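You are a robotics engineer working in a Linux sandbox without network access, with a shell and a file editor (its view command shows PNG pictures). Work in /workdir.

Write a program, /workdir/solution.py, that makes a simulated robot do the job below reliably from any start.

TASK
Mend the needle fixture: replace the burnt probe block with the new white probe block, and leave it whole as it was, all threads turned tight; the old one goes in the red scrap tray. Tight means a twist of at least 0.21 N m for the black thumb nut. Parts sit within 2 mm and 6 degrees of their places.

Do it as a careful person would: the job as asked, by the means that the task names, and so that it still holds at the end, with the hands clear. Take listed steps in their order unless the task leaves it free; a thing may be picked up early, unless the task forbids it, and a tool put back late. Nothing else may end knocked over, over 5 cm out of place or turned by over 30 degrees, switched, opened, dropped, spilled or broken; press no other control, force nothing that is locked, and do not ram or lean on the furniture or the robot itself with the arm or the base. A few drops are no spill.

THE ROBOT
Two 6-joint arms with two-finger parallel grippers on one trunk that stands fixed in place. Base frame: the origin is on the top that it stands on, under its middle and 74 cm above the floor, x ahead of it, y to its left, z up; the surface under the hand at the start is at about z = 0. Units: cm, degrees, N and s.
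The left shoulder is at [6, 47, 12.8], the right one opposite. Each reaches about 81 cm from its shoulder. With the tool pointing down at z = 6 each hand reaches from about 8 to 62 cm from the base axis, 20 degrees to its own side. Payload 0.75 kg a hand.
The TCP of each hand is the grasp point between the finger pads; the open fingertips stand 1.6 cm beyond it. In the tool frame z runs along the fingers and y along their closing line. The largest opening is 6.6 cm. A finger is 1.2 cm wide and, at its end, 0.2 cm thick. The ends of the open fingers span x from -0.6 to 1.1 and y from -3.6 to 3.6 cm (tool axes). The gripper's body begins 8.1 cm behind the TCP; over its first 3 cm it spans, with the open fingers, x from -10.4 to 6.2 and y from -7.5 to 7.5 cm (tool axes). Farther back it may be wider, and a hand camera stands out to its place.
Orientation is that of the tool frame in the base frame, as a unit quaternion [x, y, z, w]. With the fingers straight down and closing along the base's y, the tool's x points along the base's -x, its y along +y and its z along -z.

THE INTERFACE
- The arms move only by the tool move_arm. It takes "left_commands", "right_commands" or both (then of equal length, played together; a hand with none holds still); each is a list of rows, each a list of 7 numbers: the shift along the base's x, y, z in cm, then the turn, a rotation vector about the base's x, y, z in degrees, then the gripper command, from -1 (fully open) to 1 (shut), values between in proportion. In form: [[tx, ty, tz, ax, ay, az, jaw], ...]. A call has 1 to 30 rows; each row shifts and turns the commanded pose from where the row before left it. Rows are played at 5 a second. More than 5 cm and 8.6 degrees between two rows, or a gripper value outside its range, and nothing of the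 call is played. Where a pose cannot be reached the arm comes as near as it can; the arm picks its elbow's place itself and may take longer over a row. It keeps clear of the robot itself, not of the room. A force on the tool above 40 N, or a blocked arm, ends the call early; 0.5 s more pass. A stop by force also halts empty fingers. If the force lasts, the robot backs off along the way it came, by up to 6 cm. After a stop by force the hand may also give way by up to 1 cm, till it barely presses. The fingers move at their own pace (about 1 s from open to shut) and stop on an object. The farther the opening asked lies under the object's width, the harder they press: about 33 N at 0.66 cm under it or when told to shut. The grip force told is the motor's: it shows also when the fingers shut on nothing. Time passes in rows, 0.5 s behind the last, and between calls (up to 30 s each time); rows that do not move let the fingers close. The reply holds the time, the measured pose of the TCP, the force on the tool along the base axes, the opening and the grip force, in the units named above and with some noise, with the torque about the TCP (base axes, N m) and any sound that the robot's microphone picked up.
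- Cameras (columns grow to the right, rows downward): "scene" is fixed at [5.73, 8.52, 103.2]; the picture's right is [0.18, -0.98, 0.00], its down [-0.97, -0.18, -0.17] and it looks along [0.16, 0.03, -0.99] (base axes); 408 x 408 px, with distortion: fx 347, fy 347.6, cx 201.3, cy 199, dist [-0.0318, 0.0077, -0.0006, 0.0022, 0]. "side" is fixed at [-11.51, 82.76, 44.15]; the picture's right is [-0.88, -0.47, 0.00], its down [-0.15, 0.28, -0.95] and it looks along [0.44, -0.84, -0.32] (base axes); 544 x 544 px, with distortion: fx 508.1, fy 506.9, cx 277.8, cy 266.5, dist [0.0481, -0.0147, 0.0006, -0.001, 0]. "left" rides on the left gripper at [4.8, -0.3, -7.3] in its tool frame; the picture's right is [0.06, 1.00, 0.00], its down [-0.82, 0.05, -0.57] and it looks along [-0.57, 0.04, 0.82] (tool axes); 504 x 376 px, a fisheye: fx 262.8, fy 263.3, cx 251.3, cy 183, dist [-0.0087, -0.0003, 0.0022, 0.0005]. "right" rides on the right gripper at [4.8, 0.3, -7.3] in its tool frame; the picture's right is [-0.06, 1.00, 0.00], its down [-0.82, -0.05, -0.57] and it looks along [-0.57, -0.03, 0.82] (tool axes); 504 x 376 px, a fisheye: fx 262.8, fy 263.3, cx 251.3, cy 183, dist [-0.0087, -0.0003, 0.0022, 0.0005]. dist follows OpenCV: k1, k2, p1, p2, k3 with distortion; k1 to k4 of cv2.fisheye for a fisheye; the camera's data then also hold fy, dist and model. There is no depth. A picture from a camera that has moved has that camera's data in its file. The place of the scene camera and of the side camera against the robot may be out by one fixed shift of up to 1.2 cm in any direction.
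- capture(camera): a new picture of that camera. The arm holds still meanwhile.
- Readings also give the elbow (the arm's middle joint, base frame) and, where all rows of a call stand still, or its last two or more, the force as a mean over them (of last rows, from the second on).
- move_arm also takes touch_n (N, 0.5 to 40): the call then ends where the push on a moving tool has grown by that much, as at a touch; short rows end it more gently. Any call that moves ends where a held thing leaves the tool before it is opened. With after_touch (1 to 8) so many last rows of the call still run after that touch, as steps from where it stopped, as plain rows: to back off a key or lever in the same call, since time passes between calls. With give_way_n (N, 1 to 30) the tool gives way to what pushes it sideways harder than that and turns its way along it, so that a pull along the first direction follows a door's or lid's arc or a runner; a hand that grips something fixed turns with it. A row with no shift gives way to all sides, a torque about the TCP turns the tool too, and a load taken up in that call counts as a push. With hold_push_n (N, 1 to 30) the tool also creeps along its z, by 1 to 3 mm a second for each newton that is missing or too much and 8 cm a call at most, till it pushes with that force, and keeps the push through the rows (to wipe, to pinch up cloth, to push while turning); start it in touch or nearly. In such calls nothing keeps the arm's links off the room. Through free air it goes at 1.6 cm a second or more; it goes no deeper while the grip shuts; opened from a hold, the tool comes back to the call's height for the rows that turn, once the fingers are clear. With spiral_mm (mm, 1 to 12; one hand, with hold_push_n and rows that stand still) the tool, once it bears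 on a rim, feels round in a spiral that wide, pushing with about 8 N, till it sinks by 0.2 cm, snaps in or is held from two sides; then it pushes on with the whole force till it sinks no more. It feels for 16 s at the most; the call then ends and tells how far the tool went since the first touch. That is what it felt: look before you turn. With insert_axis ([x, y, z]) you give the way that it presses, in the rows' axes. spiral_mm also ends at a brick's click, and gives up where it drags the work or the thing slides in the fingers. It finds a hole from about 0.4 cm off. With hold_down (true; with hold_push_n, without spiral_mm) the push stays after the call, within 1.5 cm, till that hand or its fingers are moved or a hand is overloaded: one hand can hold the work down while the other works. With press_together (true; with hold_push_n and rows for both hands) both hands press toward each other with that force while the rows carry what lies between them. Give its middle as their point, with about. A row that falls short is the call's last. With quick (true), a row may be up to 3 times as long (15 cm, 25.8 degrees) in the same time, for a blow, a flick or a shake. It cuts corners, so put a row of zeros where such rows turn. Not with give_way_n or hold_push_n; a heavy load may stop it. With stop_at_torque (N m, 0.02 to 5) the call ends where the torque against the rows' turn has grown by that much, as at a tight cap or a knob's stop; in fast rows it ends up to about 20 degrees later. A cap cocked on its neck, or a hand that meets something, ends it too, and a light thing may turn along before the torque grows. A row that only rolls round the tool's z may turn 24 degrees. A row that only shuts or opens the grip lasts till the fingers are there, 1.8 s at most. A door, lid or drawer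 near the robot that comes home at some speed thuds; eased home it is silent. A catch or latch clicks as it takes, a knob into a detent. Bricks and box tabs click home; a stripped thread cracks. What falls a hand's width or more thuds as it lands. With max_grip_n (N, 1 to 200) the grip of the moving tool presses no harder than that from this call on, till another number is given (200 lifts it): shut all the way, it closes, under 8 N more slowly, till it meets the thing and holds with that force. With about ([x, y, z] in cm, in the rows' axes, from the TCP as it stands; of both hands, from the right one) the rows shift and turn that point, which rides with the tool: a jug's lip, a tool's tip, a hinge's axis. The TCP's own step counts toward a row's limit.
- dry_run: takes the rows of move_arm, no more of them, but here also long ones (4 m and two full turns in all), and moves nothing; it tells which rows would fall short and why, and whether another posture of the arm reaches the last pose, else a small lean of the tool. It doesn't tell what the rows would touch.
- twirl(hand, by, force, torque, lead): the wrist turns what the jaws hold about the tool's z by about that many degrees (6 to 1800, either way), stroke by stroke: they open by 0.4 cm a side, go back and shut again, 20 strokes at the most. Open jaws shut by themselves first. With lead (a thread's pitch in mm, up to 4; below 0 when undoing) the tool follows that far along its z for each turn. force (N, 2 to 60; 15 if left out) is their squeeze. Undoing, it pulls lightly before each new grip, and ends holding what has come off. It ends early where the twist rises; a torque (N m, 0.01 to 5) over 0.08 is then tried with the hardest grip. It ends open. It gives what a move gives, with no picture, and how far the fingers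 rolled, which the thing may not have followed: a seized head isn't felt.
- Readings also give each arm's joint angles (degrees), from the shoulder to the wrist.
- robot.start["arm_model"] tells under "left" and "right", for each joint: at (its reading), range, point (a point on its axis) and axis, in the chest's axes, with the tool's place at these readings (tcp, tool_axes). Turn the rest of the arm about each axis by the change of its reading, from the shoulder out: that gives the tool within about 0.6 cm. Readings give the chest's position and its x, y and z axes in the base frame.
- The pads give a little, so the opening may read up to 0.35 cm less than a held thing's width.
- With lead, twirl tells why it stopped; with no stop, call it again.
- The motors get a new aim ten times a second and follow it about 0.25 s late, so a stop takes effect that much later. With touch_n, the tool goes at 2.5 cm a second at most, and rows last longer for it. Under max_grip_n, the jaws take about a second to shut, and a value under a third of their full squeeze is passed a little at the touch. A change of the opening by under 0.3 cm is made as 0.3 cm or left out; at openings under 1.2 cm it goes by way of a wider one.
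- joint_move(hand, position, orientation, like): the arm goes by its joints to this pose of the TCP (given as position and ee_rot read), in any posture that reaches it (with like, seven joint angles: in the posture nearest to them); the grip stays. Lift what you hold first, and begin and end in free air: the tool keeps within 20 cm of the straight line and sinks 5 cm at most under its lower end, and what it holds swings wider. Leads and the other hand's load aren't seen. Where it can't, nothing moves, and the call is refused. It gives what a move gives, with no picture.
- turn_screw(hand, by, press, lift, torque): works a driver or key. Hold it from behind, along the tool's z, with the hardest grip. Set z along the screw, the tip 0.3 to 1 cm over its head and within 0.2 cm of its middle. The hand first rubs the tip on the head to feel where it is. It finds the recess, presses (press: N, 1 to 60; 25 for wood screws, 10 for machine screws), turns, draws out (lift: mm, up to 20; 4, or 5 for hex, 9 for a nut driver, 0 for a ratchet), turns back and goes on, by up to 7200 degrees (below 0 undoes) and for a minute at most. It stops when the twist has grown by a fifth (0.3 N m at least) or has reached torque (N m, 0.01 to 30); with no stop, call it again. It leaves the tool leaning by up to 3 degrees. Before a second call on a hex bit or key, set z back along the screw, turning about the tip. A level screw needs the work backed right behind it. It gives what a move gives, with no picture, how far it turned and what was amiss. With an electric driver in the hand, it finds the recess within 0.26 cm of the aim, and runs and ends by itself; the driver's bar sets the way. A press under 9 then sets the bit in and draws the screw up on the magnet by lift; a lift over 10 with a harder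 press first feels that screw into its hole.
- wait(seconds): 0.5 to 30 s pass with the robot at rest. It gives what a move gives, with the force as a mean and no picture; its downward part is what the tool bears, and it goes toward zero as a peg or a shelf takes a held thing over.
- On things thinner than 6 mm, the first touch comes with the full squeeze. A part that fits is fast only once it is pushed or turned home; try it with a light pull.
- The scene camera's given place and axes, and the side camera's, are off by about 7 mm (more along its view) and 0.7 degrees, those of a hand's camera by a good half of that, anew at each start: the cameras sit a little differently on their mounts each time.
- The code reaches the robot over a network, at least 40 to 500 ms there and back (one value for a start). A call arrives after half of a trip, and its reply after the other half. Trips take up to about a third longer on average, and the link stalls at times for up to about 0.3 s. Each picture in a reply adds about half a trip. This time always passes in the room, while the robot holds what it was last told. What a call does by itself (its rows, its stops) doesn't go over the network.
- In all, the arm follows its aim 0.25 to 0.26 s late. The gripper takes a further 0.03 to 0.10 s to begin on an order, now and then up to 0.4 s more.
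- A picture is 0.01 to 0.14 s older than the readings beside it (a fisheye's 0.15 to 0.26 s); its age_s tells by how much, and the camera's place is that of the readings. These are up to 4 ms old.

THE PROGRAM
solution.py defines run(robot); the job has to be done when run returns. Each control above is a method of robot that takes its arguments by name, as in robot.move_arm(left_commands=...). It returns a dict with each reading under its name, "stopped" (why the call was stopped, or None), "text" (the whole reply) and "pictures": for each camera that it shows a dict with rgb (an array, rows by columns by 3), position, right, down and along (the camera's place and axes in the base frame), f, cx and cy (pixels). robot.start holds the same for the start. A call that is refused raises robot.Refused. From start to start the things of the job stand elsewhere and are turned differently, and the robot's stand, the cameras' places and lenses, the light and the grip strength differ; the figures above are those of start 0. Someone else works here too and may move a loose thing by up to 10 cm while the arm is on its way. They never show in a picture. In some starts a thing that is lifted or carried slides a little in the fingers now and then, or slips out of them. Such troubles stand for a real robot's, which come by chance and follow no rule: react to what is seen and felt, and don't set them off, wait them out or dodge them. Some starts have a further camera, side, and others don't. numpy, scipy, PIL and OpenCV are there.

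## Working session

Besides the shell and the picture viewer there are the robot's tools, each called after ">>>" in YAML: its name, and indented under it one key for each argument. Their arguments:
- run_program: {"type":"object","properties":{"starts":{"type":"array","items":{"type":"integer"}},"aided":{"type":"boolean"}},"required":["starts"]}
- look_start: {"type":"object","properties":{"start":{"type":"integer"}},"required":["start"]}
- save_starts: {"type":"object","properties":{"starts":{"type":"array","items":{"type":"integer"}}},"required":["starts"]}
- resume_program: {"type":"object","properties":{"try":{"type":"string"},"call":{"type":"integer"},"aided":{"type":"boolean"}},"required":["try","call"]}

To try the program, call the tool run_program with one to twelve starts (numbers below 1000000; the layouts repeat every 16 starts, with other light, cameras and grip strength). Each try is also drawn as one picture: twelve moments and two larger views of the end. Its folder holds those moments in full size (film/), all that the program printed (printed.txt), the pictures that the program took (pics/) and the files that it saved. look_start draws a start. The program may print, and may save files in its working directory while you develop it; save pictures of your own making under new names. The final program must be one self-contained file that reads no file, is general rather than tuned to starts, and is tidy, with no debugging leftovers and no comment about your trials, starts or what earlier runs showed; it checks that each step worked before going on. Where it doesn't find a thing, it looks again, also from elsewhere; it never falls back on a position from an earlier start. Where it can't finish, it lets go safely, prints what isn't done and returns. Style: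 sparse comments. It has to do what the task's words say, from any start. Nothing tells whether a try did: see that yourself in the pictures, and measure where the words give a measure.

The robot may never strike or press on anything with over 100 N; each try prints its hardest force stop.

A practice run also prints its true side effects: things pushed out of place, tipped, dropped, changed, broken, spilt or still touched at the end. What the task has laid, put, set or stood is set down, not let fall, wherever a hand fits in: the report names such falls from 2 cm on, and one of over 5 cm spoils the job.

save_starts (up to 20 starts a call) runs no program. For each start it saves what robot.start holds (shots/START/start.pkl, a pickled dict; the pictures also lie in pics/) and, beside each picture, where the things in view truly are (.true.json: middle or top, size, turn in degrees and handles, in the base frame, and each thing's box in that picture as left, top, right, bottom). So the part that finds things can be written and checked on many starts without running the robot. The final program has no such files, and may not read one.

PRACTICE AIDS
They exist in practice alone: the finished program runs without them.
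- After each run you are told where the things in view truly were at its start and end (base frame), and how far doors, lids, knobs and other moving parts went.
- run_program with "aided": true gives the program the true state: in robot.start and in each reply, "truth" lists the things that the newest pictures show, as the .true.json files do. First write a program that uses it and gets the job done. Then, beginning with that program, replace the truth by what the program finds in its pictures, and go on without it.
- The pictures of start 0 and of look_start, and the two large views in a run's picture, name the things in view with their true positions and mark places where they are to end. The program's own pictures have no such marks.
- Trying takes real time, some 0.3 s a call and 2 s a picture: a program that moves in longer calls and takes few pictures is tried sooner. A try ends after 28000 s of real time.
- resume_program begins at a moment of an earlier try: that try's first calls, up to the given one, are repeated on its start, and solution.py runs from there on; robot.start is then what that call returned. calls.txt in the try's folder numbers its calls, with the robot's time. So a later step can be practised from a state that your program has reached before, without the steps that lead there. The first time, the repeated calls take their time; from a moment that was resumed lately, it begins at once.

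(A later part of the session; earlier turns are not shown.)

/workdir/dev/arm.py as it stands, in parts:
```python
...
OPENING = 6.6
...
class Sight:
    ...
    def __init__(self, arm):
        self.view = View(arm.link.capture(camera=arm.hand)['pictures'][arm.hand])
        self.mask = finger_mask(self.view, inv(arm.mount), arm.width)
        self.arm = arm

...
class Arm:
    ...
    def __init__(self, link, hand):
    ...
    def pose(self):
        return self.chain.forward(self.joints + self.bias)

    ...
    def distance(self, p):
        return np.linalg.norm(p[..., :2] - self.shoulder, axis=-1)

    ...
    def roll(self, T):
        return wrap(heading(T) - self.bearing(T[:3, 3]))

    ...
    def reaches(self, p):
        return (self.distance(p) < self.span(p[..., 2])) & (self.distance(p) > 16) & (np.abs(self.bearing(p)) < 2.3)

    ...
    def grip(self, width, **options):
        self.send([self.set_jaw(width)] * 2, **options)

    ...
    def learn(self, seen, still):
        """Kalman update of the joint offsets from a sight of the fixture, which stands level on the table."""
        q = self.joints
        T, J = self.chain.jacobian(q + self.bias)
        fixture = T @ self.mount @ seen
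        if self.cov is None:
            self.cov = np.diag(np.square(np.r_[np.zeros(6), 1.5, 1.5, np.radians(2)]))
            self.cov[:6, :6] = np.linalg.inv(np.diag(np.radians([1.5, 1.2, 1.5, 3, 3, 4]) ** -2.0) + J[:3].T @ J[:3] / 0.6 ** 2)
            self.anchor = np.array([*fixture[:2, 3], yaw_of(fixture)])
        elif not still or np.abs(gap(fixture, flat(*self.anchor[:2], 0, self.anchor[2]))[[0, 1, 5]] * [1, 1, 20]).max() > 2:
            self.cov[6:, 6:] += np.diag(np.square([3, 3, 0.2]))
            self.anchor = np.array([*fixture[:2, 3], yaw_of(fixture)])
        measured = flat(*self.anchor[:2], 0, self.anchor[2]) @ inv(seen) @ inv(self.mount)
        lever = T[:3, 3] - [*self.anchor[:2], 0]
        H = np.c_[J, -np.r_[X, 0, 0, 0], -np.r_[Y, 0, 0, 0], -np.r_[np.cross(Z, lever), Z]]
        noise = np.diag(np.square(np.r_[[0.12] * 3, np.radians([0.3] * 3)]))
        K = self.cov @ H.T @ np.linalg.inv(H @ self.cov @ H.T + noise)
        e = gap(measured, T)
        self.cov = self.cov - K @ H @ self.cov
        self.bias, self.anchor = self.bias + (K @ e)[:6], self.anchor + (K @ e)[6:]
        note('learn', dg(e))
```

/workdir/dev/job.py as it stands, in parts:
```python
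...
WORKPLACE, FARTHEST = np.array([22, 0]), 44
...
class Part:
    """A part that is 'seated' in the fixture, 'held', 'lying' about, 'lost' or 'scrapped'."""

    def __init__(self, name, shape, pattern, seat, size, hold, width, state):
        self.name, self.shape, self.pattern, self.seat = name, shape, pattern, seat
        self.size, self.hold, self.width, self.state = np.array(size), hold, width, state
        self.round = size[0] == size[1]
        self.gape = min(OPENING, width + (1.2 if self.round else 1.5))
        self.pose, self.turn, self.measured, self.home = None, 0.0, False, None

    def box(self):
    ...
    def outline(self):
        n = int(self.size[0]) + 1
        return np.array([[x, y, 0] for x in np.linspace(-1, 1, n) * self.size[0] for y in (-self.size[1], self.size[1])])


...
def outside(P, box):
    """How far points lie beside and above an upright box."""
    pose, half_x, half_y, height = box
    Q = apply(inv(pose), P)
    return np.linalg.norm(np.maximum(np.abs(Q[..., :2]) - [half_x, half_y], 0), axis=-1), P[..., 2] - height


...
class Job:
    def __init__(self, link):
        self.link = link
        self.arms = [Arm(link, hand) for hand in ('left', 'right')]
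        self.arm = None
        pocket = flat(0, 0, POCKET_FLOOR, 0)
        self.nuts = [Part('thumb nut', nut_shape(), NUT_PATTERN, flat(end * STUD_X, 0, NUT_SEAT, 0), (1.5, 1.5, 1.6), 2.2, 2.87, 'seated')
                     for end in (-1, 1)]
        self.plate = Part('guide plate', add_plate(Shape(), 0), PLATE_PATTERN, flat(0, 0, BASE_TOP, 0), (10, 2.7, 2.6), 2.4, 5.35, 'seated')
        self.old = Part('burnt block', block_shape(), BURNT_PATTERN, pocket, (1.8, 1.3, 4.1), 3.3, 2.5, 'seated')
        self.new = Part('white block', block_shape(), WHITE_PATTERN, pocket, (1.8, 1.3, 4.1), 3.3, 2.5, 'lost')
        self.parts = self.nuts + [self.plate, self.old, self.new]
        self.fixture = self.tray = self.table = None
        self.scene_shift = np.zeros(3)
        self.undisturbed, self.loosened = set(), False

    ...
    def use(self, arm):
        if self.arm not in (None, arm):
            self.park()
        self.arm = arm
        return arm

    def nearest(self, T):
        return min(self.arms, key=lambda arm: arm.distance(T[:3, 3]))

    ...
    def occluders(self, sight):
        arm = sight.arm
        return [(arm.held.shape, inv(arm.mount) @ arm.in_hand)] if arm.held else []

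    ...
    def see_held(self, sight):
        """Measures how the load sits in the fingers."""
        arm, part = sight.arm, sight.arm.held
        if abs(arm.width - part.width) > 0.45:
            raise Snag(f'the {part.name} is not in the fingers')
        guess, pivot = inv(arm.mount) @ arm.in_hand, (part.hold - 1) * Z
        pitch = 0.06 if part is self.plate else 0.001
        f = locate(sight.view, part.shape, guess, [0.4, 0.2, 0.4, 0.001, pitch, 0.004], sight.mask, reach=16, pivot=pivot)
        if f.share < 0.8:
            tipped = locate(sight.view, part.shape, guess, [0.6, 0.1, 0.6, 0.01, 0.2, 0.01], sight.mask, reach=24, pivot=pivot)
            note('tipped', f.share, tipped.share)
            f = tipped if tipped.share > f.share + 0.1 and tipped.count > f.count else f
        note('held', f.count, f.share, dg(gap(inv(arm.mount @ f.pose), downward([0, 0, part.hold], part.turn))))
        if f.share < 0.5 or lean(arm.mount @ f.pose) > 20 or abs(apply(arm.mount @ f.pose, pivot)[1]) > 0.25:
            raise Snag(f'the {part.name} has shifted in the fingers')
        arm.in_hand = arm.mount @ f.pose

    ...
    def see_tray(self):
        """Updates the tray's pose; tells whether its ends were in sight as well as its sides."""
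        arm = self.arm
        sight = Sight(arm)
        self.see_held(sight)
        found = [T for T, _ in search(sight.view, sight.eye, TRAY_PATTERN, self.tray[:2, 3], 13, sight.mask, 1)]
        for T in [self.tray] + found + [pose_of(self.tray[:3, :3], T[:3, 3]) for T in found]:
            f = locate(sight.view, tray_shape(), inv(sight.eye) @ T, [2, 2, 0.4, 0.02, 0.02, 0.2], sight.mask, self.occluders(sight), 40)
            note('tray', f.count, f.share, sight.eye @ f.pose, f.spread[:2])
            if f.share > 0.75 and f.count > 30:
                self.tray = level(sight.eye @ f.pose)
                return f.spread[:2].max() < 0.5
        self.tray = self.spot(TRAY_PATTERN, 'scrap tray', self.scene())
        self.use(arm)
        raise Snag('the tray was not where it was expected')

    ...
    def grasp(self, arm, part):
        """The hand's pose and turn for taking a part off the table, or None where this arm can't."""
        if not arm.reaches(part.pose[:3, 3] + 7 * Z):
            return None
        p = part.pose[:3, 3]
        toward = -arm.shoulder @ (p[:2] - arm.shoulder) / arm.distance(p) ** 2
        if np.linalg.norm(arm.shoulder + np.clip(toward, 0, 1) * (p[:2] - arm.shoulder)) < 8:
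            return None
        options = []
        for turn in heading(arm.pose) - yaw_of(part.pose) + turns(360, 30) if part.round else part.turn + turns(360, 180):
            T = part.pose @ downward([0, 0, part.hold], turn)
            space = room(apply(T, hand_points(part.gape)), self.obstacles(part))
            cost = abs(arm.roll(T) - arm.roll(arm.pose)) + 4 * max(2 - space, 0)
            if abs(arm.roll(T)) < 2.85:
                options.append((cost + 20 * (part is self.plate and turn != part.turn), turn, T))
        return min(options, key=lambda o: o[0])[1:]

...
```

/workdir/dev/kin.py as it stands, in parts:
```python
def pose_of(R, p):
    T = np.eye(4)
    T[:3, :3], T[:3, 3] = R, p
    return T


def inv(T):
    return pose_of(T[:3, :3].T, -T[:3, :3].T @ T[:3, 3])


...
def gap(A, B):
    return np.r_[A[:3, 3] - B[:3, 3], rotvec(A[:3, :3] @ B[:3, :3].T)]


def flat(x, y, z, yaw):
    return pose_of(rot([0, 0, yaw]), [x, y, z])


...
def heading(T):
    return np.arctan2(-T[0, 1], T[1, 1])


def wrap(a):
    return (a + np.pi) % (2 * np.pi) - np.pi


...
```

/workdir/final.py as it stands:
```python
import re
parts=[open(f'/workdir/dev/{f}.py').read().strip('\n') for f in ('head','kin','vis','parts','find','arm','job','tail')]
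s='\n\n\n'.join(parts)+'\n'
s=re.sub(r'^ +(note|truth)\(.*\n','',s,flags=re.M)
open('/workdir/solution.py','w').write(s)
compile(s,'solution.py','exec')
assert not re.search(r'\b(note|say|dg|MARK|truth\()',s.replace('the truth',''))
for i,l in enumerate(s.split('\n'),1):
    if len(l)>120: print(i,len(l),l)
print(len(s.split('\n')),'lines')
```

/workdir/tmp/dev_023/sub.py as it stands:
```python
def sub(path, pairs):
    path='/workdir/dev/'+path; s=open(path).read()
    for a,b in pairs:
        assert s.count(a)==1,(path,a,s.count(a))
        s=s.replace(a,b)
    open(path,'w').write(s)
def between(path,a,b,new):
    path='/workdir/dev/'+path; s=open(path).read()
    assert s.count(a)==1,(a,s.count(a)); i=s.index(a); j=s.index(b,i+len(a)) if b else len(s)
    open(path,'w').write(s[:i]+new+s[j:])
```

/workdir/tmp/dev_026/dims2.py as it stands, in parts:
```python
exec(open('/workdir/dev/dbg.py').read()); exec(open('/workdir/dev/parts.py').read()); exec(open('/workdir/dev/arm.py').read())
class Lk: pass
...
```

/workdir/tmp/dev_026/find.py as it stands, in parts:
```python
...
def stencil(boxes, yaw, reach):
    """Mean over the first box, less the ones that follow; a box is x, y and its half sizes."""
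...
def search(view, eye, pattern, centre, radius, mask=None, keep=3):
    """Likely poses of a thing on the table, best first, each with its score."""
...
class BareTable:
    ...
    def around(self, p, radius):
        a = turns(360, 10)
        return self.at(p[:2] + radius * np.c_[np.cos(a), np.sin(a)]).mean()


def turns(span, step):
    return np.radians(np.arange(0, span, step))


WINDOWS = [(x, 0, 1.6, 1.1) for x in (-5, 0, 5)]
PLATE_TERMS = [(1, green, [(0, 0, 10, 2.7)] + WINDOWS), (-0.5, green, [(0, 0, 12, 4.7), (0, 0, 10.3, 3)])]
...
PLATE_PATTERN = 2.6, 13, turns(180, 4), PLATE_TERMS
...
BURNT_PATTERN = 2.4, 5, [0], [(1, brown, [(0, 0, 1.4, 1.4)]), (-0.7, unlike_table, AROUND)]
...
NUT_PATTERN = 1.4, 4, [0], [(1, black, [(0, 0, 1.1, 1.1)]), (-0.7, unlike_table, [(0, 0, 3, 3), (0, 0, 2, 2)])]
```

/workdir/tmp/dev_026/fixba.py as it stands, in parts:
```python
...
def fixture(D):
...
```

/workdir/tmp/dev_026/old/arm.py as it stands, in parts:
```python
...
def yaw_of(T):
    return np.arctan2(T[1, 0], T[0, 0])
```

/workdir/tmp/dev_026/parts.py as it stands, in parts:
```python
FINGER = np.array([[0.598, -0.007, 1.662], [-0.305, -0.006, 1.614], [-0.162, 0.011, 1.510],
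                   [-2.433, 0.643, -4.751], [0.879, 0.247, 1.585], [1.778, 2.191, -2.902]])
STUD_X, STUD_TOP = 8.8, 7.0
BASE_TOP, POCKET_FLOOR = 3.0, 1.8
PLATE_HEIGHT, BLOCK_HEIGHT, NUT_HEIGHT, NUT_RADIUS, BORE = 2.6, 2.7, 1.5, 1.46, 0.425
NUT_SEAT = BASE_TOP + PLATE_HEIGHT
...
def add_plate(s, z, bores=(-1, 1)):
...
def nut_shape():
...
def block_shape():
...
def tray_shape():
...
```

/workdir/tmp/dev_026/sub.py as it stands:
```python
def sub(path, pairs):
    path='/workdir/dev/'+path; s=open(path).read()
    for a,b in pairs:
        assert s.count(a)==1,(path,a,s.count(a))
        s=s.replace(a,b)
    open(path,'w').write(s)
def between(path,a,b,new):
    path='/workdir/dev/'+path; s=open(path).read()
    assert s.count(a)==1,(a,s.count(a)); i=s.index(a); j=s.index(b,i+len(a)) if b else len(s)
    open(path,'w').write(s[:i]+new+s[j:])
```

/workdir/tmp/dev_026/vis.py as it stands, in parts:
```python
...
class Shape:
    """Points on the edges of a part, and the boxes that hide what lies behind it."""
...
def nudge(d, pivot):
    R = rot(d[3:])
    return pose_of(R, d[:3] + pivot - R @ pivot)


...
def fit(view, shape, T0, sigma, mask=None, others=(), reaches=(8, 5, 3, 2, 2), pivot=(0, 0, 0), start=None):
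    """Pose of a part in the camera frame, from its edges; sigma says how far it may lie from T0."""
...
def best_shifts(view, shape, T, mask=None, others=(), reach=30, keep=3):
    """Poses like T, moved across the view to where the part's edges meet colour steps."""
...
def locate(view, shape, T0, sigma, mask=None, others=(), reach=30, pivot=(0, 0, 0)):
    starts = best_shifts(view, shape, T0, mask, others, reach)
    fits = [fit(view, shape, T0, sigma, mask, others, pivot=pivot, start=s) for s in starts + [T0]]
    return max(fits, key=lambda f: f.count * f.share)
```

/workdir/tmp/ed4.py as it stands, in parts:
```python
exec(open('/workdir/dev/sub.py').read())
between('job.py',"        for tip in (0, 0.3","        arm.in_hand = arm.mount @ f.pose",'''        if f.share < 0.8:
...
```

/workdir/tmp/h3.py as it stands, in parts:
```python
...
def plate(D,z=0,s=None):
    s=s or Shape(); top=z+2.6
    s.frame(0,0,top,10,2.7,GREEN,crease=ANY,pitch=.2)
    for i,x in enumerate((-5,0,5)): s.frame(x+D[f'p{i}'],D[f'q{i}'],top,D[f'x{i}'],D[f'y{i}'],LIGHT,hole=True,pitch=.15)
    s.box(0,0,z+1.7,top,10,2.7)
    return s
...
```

```bash
cd /workdir; grep -nE '\b(note|say|dg|MARK|truth)' solution.py; sed -i 's/(note|say|dg|MARK|truth\\()/(note|say|dg|MARK|truth)\\(/' final.py; python3 final.py
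```

```text
4:and to the load in the fingers, which also shows how far the arms' readings lie from the truth. Every step is checked
303:    """Pose of a part in the camera frame, from its edges; sigma says how far it may lie from T0."""
613:    """One arm: keeps track of its commanded pose and of how far its readings lie from the truth."""
381 124     outline = np.vstack([FINGER[[0, 1, 3]], [[-3.3, 0.9, -7], [-1, 8, -7], [2.5, 9, -5], [2.3, 2.4, -3.4]], FINGER[[5, 4]]])
531 126     scores = np.array([sum(gain * cv2.filter2D(m, -1, stencil(boxes, yaw, reach)) for m, (gain, _, boxes) in zip(maps, terms))
548 128         plain = cv2.morphologyEx(plain.astype(np.uint8), cv2.MORPH_OPEN, cv2.getStructuringElement(cv2.MORPH_ELLIPSE, (11, 11)))
678 125         return np.maximum(5.8 + np.sqrt(30 ** 2 - (23.2 - np.clip(p[..., 2], 0, 40)) ** 2) - 6 / aside - self.distance(p), 0)
783 121         starts = [s for dz in (-0.5, 0, 0.5) for s in best_shifts(view, shape, T0 @ flat(0, 0, dz, 0), reach=24, keep=1)]
784 125         f = max((fit(view, shape, T0, sigma, pivot=self.given_mount[:3, 3], start=s) for s in starts), key=lambda f: f.count)
795 128             self.cov[:6, :6] = np.linalg.inv(np.diag(np.radians([1.5, 1.2, 1.5, 3, 3, 4]) ** -2.0) + J[:3].T @ J[:3] / 0.6 ** 2)
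797 124         elif not still or np.abs(gap(fixture, flat(*self.anchor[:2], 0, self.anchor[2]))[[0, 1, 5]] * [1, 1, 20]).max() > 2:
836 121         return np.array([[x, y, 0] for x in np.linspace(-1, 1, n) * self.size[0] for y in (-self.size[1], self.size[1])])
842 130     side = np.array([[0.9, w + 0.3, 1.6], [-0.5, w + 0.3, 1.6], [1.3, w + 1.2, -0.6], [-1.1, w + 1.2, -0.6], [1.8, w + 2.3, -2.5],
844 129                     + [[x, 7.5, -8.1] for x in (-10.4, -6, -2, 2, 6.2)] + [[x, y, -8.1] for x in (-10.4, 7.5) for y in (0, 3.7)])
876 138         self.nuts = [Part('thumb nut', nut_shape(), NUT_PATTERN, flat(end * STUD_X, 0, NUT_SEAT, 0), (1.5, 1.5, 1.6), 2.2, 2.87, 'seated')
878 140         self.plate = Part('guide plate', add_plate(Shape(), 0), PLATE_PATTERN, flat(0, 0, BASE_TOP, 0), (10, 2.7, 2.6), 2.4, 5.35, 'seated')
957 127         found = [(T, score, bare.around(T[:3, 3], 4.5)) for T, score in search(view, eye, part.pattern, WORKPLACE, 42, keep=8)]
966 133             yield from (T for T, score in search(sight.view, sight.eye, pattern, np.array([x, y]), 14, sight.mask, 1) if score > 0.4)
1071 122         f = locate(sight.view, part.shape, guess, [0.4, 0.2, 0.4, 0.001, pitch, 0.004], sight.mask, reach=16, pivot=pivot)
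1073 127             tipped = locate(sight.view, part.shape, guess, [0.6, 0.1, 0.6, 0.01, 0.2, 0.01], sight.mask, reach=24, pivot=pivot)
1083 124         fits = [fit(sight.view, part.shape, seat, sigma, sight.mask, reaches=(6, 4, 3, 2, 2), start=seat @ flat(0, 0, z, 0))
1086 144             fits += [locate(sight.view, part.shape, seat @ flat(0, 0, z, 0), [0.4, 0.4, 0.15] + sigma[3:], sight.mask, reach=14) for z in rises]
1119 127                 for T, _ in search(view, eye, (PLATE_HEIGHT + rise, *plate.pattern[1:]), plate.pose[:2, 3], 14, sight.mask, 2):
1121 131                     yield from (T @ nudge(np.array([0, 0, 0, *slant, 0]), PLATE_HEIGHT * Z) for slant in slants[:7 if rise else 1])
1151 124         if part is not self.plate and last is not None and outside(last[:3, 3], (self.fixture @ part.seat, 0, 0, 0))[0] < 3:
1184 137             f = locate(sight.view, tray_shape(), inv(sight.eye) @ T, [2, 2, 0.4, 0.02, 0.02, 0.2], sight.mask, self.occluders(sight), 40)
1200 125         cost = 0.1 * np.linalg.norm(spots[:, :2] - here[:2, 3], axis=1) + np.maximum(spots[:, 0] - self.fixture[0, 3] + 3, 0)
1228 122         for turn in heading(arm.pose) - yaw_of(part.pose) + turns(360, 30) if part.round else part.turn + turns(360, 180):
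1313 140                 path += [flat(*wiggle * stalls * np.array([np.cos(a), np.sin(a)]), 0, 0) @ path[-1] for a in turns(450, 45)] + path[-1:] * 2
1453 131                     if arm.reaches(T[:3, 3] + 5 * Z) and abs(arm.roll(T)) < 2.6 and space > 1 and T[0, 3] + arm.side * T[1, 3] > 0:
1693 lines
```

```bash
cd /workdir; python3 - <<'E'
exec(open('/workdir/dev/sub.py').read())
sub('parts.py',[("""    outline = np.vstack([FINGER[[0, 1, 3]], [[-3.3, 0.9, -7], [-1, 8, -7], [2.5, 9, -5], [2.3, 2.4, -3.4]], FINGER[[5, 4]]])
""","""    root = [[-3.3, 0.9, -7], [-1, 8, -7], [2.5, 9, -5], [2.3, 2.4, -3.4]]
    outline = np.vstack([FINGER[[0, 1, 3]], root, FINGER[[5, 4]]])
"""),
("FINGER = np.array(","# the ends of three edges of a finger, in the tool frame with the jaws shut\nFINGER = np.array(")])
sub('find.py',[("""    scores = np.array([sum(gain * cv2.filter2D(m, -1, stencil(boxes, yaw, reach)) for m, (gain, _, boxes) in zip(maps, terms))
                       for yaw in yaws])
""","""    scores = np.array([sum(gain * cv2.filter2D(m, -1, stencil(boxes, yaw, reach))
                           for m, (gain, _, boxes) in zip(maps, terms)) for yaw in yaws])
"""),
("""        plain = cv2.morphologyEx(plain.astype(np.uint8), cv2.MORPH_OPEN, cv2.getStructuringElement(cv2.MORPH_ELLIPSE, (11, 11)))
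        labels = cv2.connectedComponents(plain)[1]
""","""        disc = cv2.getStructuringElement(cv2.MORPH_ELLIPSE, (11, 11))
        labels = cv2.connectedComponents(cv2.morphologyEx(plain.astype(np.uint8), cv2.MORPH_OPEN, disc))[1]
"""),
("WINDOWS = [","# a pattern is its height, its reach, the turns to try, and terms of gain, tint and stencil\nWINDOWS = [")])
sub('arm.py',[("""        return np.maximum(5.8 + np.sqrt(30 ** 2 - (23.2 - np.clip(p[..., 2], 0, 40)) ** 2) - 6 / aside - self.distance(p), 0)
""","""        upright = 5.8 + np.sqrt(30 ** 2 - (23.2 - np.clip(p[..., 2], 0, 40)) ** 2)
        return np.maximum(upright - 6 / aside - self.distance(p), 0)
"""),
("""        starts = [s for dz in (-0.5, 0, 0.5) for s in best_shifts(view, shape, T0 @ flat(0, 0, dz, 0), reach=24, keep=1)]
        f = max((fit(view, shape, T0, sigma, pivot=self.given_mount[:3, 3], start=s) for s in starts), key=lambda f: f.count)
""","""        starts = [best_shifts(view, shape, T0 @ flat(0, 0, dz, 0), reach=24, keep=1)[0] for dz in (-0.5, 0, 0.5)]
        fits = [fit(view, shape, T0, sigma, pivot=self.given_mount[:3, 3], start=s) for s in starts]
        f = max(fits, key=lambda f: f.count)
"""),
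("""        fixture = T @ self.mount @ seen
        if self.cov is None:
            self.cov = np.diag(np.square(np.r_[np.zeros(6), 1.5, 1.5, np.radians(2)]))
            self.cov[:6, :6] = np.linalg.inv(np.diag(np.radians([1.5, 1.2, 1.5, 3, 3, 4]) ** -2.0) + J[:3].T @ J[:3] / 0.6 ** 2)
            self.anchor = np.array([*fixture[:2, 3], yaw_of(fixture)])
        elif not still or np.abs(gap(fixture, flat(*self.anchor[:2], 0, self.anchor[2]))[[0, 1, 5]] * [1, 1, 20]).max() > 2:
            self.cov[6:, 6:] += np.diag(np.square([3, 3, 0.2]))
            self.anchor = np.array([*fixture[:2, 3], yaw_of(fixture)])
""","""        fixture = T @ self.mount @ seen
        place = np.array([*fixture[:2, 3], yaw_of(fixture)])
        if self.cov is None:
            spread = np.radians([1.5, 1.2, 1.5, 3, 3, 4])
            self.cov, self.anchor = np.diag(np.square(np.r_[np.zeros(6), 1.5, 1.5, np.radians(2)])), place
            self.cov[:6, :6] = np.linalg.inv(np.diag(spread ** -2) + J[:3].T @ J[:3] / 0.6 ** 2)
        elif not still or np.abs(place - self.anchor)[:2].max() > 2 or abs(wrap(place[2] - self.anchor[2])) > 0.1:
            self.cov[6:, 6:] += np.diag(np.square([3, 3, 0.2]))
            self.anchor = place
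""")])
sub('job.py',[("""        n = int(self.size[0]) + 1
        return np.array([[x, y, 0] for x in np.linspace(-1, 1, n) * self.size[0] for y in (-self.size[1], self.size[1])])
""","""        return np.array([[x, y, 0] for x in np.linspace(-1, 1, int(self.size[0]) + 1) for y in (-1, 1)]) * self.size
"""),
("""    side = np.array([[0.9, w + 0.3, 1.6], [-0.5, w + 0.3, 1.6], [1.3, w + 1.2, -0.6], [-1.1, w + 1.2, -0.6], [1.8, w + 2.3, -2.5],
                     [-1.8, w + 2.3, -2.5], [2.4, w + 4.2, -4], [-2.4, w + 4.2, -4]]
                    + [[x, 7.5, -8.1] for x in (-10.4, -6, -2, 2, 6.2)] + [[x, y, -8.1] for x in (-10.4, 7.5) for y in (0, 3.7)])
""","""    finger = [[0.9, w + 0.3, 1.6], [-0.5, w + 0.3, 1.6], [1.3, w + 1.2, -0.6], [-1.1, w + 1.2, -0.6],
              [1.8, w + 2.3, -2.5], [-1.8, w + 2.3, -2.5], [2.4, w + 4.2, -4], [-2.4, w + 4.2, -4]]
    body = [[x, 7.5, -8.1] for x in (-10.4, -6, -2, 2, 6.2)] + [[x, y, -8.1] for x in (-10.4, 7.5) for y in (0, 3.7)]
    side = np.array(finger + body)
"""),
("""    def __init__(self, name, shape, pattern, seat, size, hold, width, state):
        self.name, self.shape, self.pattern, self.seat = name, shape, pattern, seat
        self.size, self.hold, self.width, self.state = np.array(size), hold, width, state
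        self.round = size[0] == size[1]
        self.gape = min(OPENING, width + (1.2 if self.round else 1.5))
        self.pose, self.turn, self.measured, self.home = None, 0.0, False, None
""","""    def __init__(self, name, shape, pattern, seat, size, hold, width, state='seated'):
        \"\"\"`size` is half its length, half its width and its height; it is gripped `hold` above its foot.\"\"\"
        self.name, self.shape, self.pattern, self.seat = name, shape, pattern, seat
        self.size, self.hold, self.width, self.state = np.array(size), hold, width, state
        self.round = size[0] == size[1]
        self.gape = min(OPENING, width + (1.2 if self.round else 1.5))
        self.pose, self.turn, self.measured, self.home = None, 0.0, False, None
"""),
("""        pocket = flat(0, 0, POCKET_FLOOR, 0)
        self.nuts = [Part('thumb nut', nut_shape(), NUT_PATTERN, flat(end * STUD_X, 0, NUT_SEAT, 0), (1.5, 1.5, 1.6), 2.2, 2.87, 'seated')
                     for end in (-1, 1)]
        self.plate = Part('guide plate', add_plate(Shape(), 0), PLATE_PATTERN, flat(0, 0, BASE_TOP, 0), (10, 2.7, 2.6), 2.4, 5.35, 'seated')
        self.old = Part('burnt block', block_shape(), BURNT_PATTERN, pocket, (1.8, 1.3, 4.1), 3.3, 2.5, 'seated')
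""","""        top, pocket = flat(0, 0, BASE_TOP, 0), flat(0, 0, POCKET_FLOOR, 0)
        studs = [flat(x, 0, NUT_SEAT, 0) for x in (-STUD_X, STUD_X)]
        self.nuts = [Part('thumb nut', nut_shape(), NUT_PATTERN, stud, (1.5, 1.5, 1.6), 2.2, 2.87) for stud in studs]
        self.plate = Part('guide plate', add_plate(Shape(), 0), PLATE_PATTERN, top, (10, 2.7, 2.6), 2.4, 5.35)
        self.old = Part('burnt block', block_shape(), BURNT_PATTERN, pocket, (1.8, 1.3, 4.1), 3.3, 2.5)
"""),
("""        found = [(T, score, bare.around(T[:3, 3], 4.5)) for T, score in search(view, eye, part.pattern, WORKPLACE, 42, keep=8)]
""","""        found = search(view, eye, part.pattern, WORKPLACE, 42, keep=8)
        found = [(T, score, bare.around(T[:3, 3], 4.5)) for T, score in found]
"""),
("""            yield from (T for T, score in search(sight.view, sight.eye, pattern, np.array([x, y]), 14, sight.mask, 1) if score > 0.4)
""","""            found = search(sight.view, sight.eye, pattern, np.array([x, y]), 14, sight.mask, 1)
            yield from (T for T, score in found if score > 0.4)
"""),
("""        pitch = 0.06 if part is self.plate else 0.001
        f = locate(sight.view, part.shape, guess, [0.4, 0.2, 0.4, 0.001, pitch, 0.004], sight.mask, reach=16, pivot=pivot)
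        if f.share < 0.8:
            tipped = locate(sight.view, part.shape, guess, [0.6, 0.1, 0.6, 0.01, 0.2, 0.01], sight.mask, reach=24, pivot=pivot)
""","""        sigma = [0.4, 0.2, 0.4, 0.001, 0.06 if part is self.plate else 0.001, 0.004]
        f = locate(sight.view, part.shape, guess, sigma, sight.mask, reach=16, pivot=pivot)
        if f.share < 0.8:
            sigma = [0.6, 0.1, 0.6, 0.01, 0.2, 0.01]
            tipped = locate(sight.view, part.shape, guess, sigma, sight.mask, reach=24, pivot=pivot)
"""),
("""        fits = [fit(sight.view, part.shape, seat, sigma, sight.mask, reaches=(6, 4, 3, 2, 2), start=seat @ flat(0, 0, z, 0))
                for z in rises]
        if max(f.share for f in fits) < 0.7:
            fits += [locate(sight.view, part.shape, seat @ flat(0, 0, z, 0), [0.4, 0.4, 0.15] + sigma[3:], sight.mask, reach=14) for z in rises]
""","""        starts = [seat @ flat(0, 0, z, 0) for z in rises]
        fits = [fit(sight.view, part.shape, seat, sigma, sight.mask, reaches=(6, 4, 3, 2, 2), start=T) for T in starts]
        if max(f.share for f in fits) < 0.7:
            fits += [locate(sight.view, part.shape, T, [0.4, 0.4, 0.15] + sigma[3:], sight.mask, reach=14) for T in starts]
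"""),
("""                for T, _ in search(view, eye, (PLATE_HEIGHT + rise, *plate.pattern[1:]), plate.pose[:2, 3], 14, sight.mask, 2):
                    T = flat(*T[:2, 3], rise, yaw_of(plate.pose) + wrap(2 * (yaw_of(T) - yaw_of(plate.pose))) / 2)
                    yield from (T @ nudge(np.array([0, 0, 0, *slant, 0]), PLATE_HEIGHT * Z) for slant in slants[:7 if rise else 1])
""","""                pattern = PLATE_HEIGHT + rise, *plate.pattern[1:]
                for T, _ in search(view, eye, pattern, plate.pose[:2, 3], 14, sight.mask, 2):
                    T = flat(*T[:2, 3], rise, yaw_of(plate.pose) + wrap(2 * (yaw_of(T) - yaw_of(plate.pose))) / 2)
                    for slant in slants if rise else slants[:1]:
                        yield T @ nudge(np.array([0, 0, 0, *slant, 0]), PLATE_HEIGHT * Z)
"""),
("""        if part is not self.plate and last is not None and outside(last[:3, 3], (self.fixture @ part.seat, 0, 0, 0))[0] < 3:
            self.use(self.nearest(self.fixture @ part.seat)).grip(OPENING)
""","""        seat = self.fixture @ part.seat
        if part is not self.plate and last is not None and np.hypot(*gap(last, seat)[:2]) < 3:
            self.use(self.nearest(seat)).grip(OPENING)
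"""),
("""        for T in [self.tray] + found + [pose_of(self.tray[:3, :3], T[:3, 3]) for T in found]:
            f = locate(sight.view, tray_shape(), inv(sight.eye) @ T, [2, 2, 0.4, 0.02, 0.02, 0.2], sight.mask, self.occluders(sight), 40)
""","""        sigma = [2, 2, 0.4, 0.02, 0.02, 0.2]
        for T in [self.tray] + found + [pose_of(self.tray[:3, :3], T[:3, 3]) for T in found]:
            f = locate(sight.view, tray_shape(), inv(sight.eye) @ T, sigma, sight.mask, self.occluders(sight), 40)
"""),
("""        cost = 0.1 * np.linalg.norm(spots[:, :2] - here[:2, 3], axis=1) + np.maximum(spots[:, 0] - self.fixture[0, 3] + 3, 0)
""","""        cost = 0.1 * np.linalg.norm(spots[:, :2] - here[:2, 3], axis=1)
        cost += np.maximum(spots[:, 0] - self.fixture[0, 3] + 3, 0)
"""),
("""        options = []
        for turn in heading(arm.pose) - yaw_of(part.pose) + turns(360, 30) if part.round else part.turn + turns(360, 180):
""","""        options, as_now = [], heading(arm.pose) - yaw_of(part.pose)
        for turn in as_now + turns(360, 30) if part.round else part.turn + turns(360, 180):
"""),
("""                path += [flat(*wiggle * stalls * np.array([np.cos(a), np.sin(a)]), 0, 0) @ path[-1] for a in turns(450, 45)] + path[-1:] * 2
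""","""                end, r = path[-1], wiggle * stalls
                path += [flat(r * np.cos(a), r * np.sin(a), 0, 0) @ end for a in turns(450, 45)] + [end, end]
"""),
("""                    if arm.reaches(T[:3, 3] + 5 * Z) and abs(arm.roll(T)) < 2.6 and space > 1 and T[0, 3] + arm.side * T[1, 3] > 0:
""","""                    clear = space > 1 and T[0, 3] + arm.side * T[1, 3] > 0
                    if clear and arm.reaches(T[:3, 3] + 5 * Z) and abs(arm.roll(T)) < 2.6:
"""),
])
E
python3 final.py
```

```text
1096 123             fits += [locate(sight.view, part.shape, T, [0.4, 0.4, 0.15] + sigma[3:], sight.mask, reach=14) for T in starts]
1710 lines
```

```bash
cd /workdir; python3 - <<'E'
exec(open('/workdir/dev/sub.py').read())
sub('job.py',[("""            fits += [locate(sight.view, part.shape, T, [0.4, 0.4, 0.15] + sigma[3:], sight.mask, reach=14) for T in starts]
""","""            sigma[:3] = 0.4, 0.4, 0.15
            fits += [locate(sight.view, part.shape, T, sigma, sight.mask, reach=14) for T in starts]
""")])
E
python3 final.py; python3 -c "import solution"; cp solution.py tmp/final_a.py
```

```text
1711 lines
```

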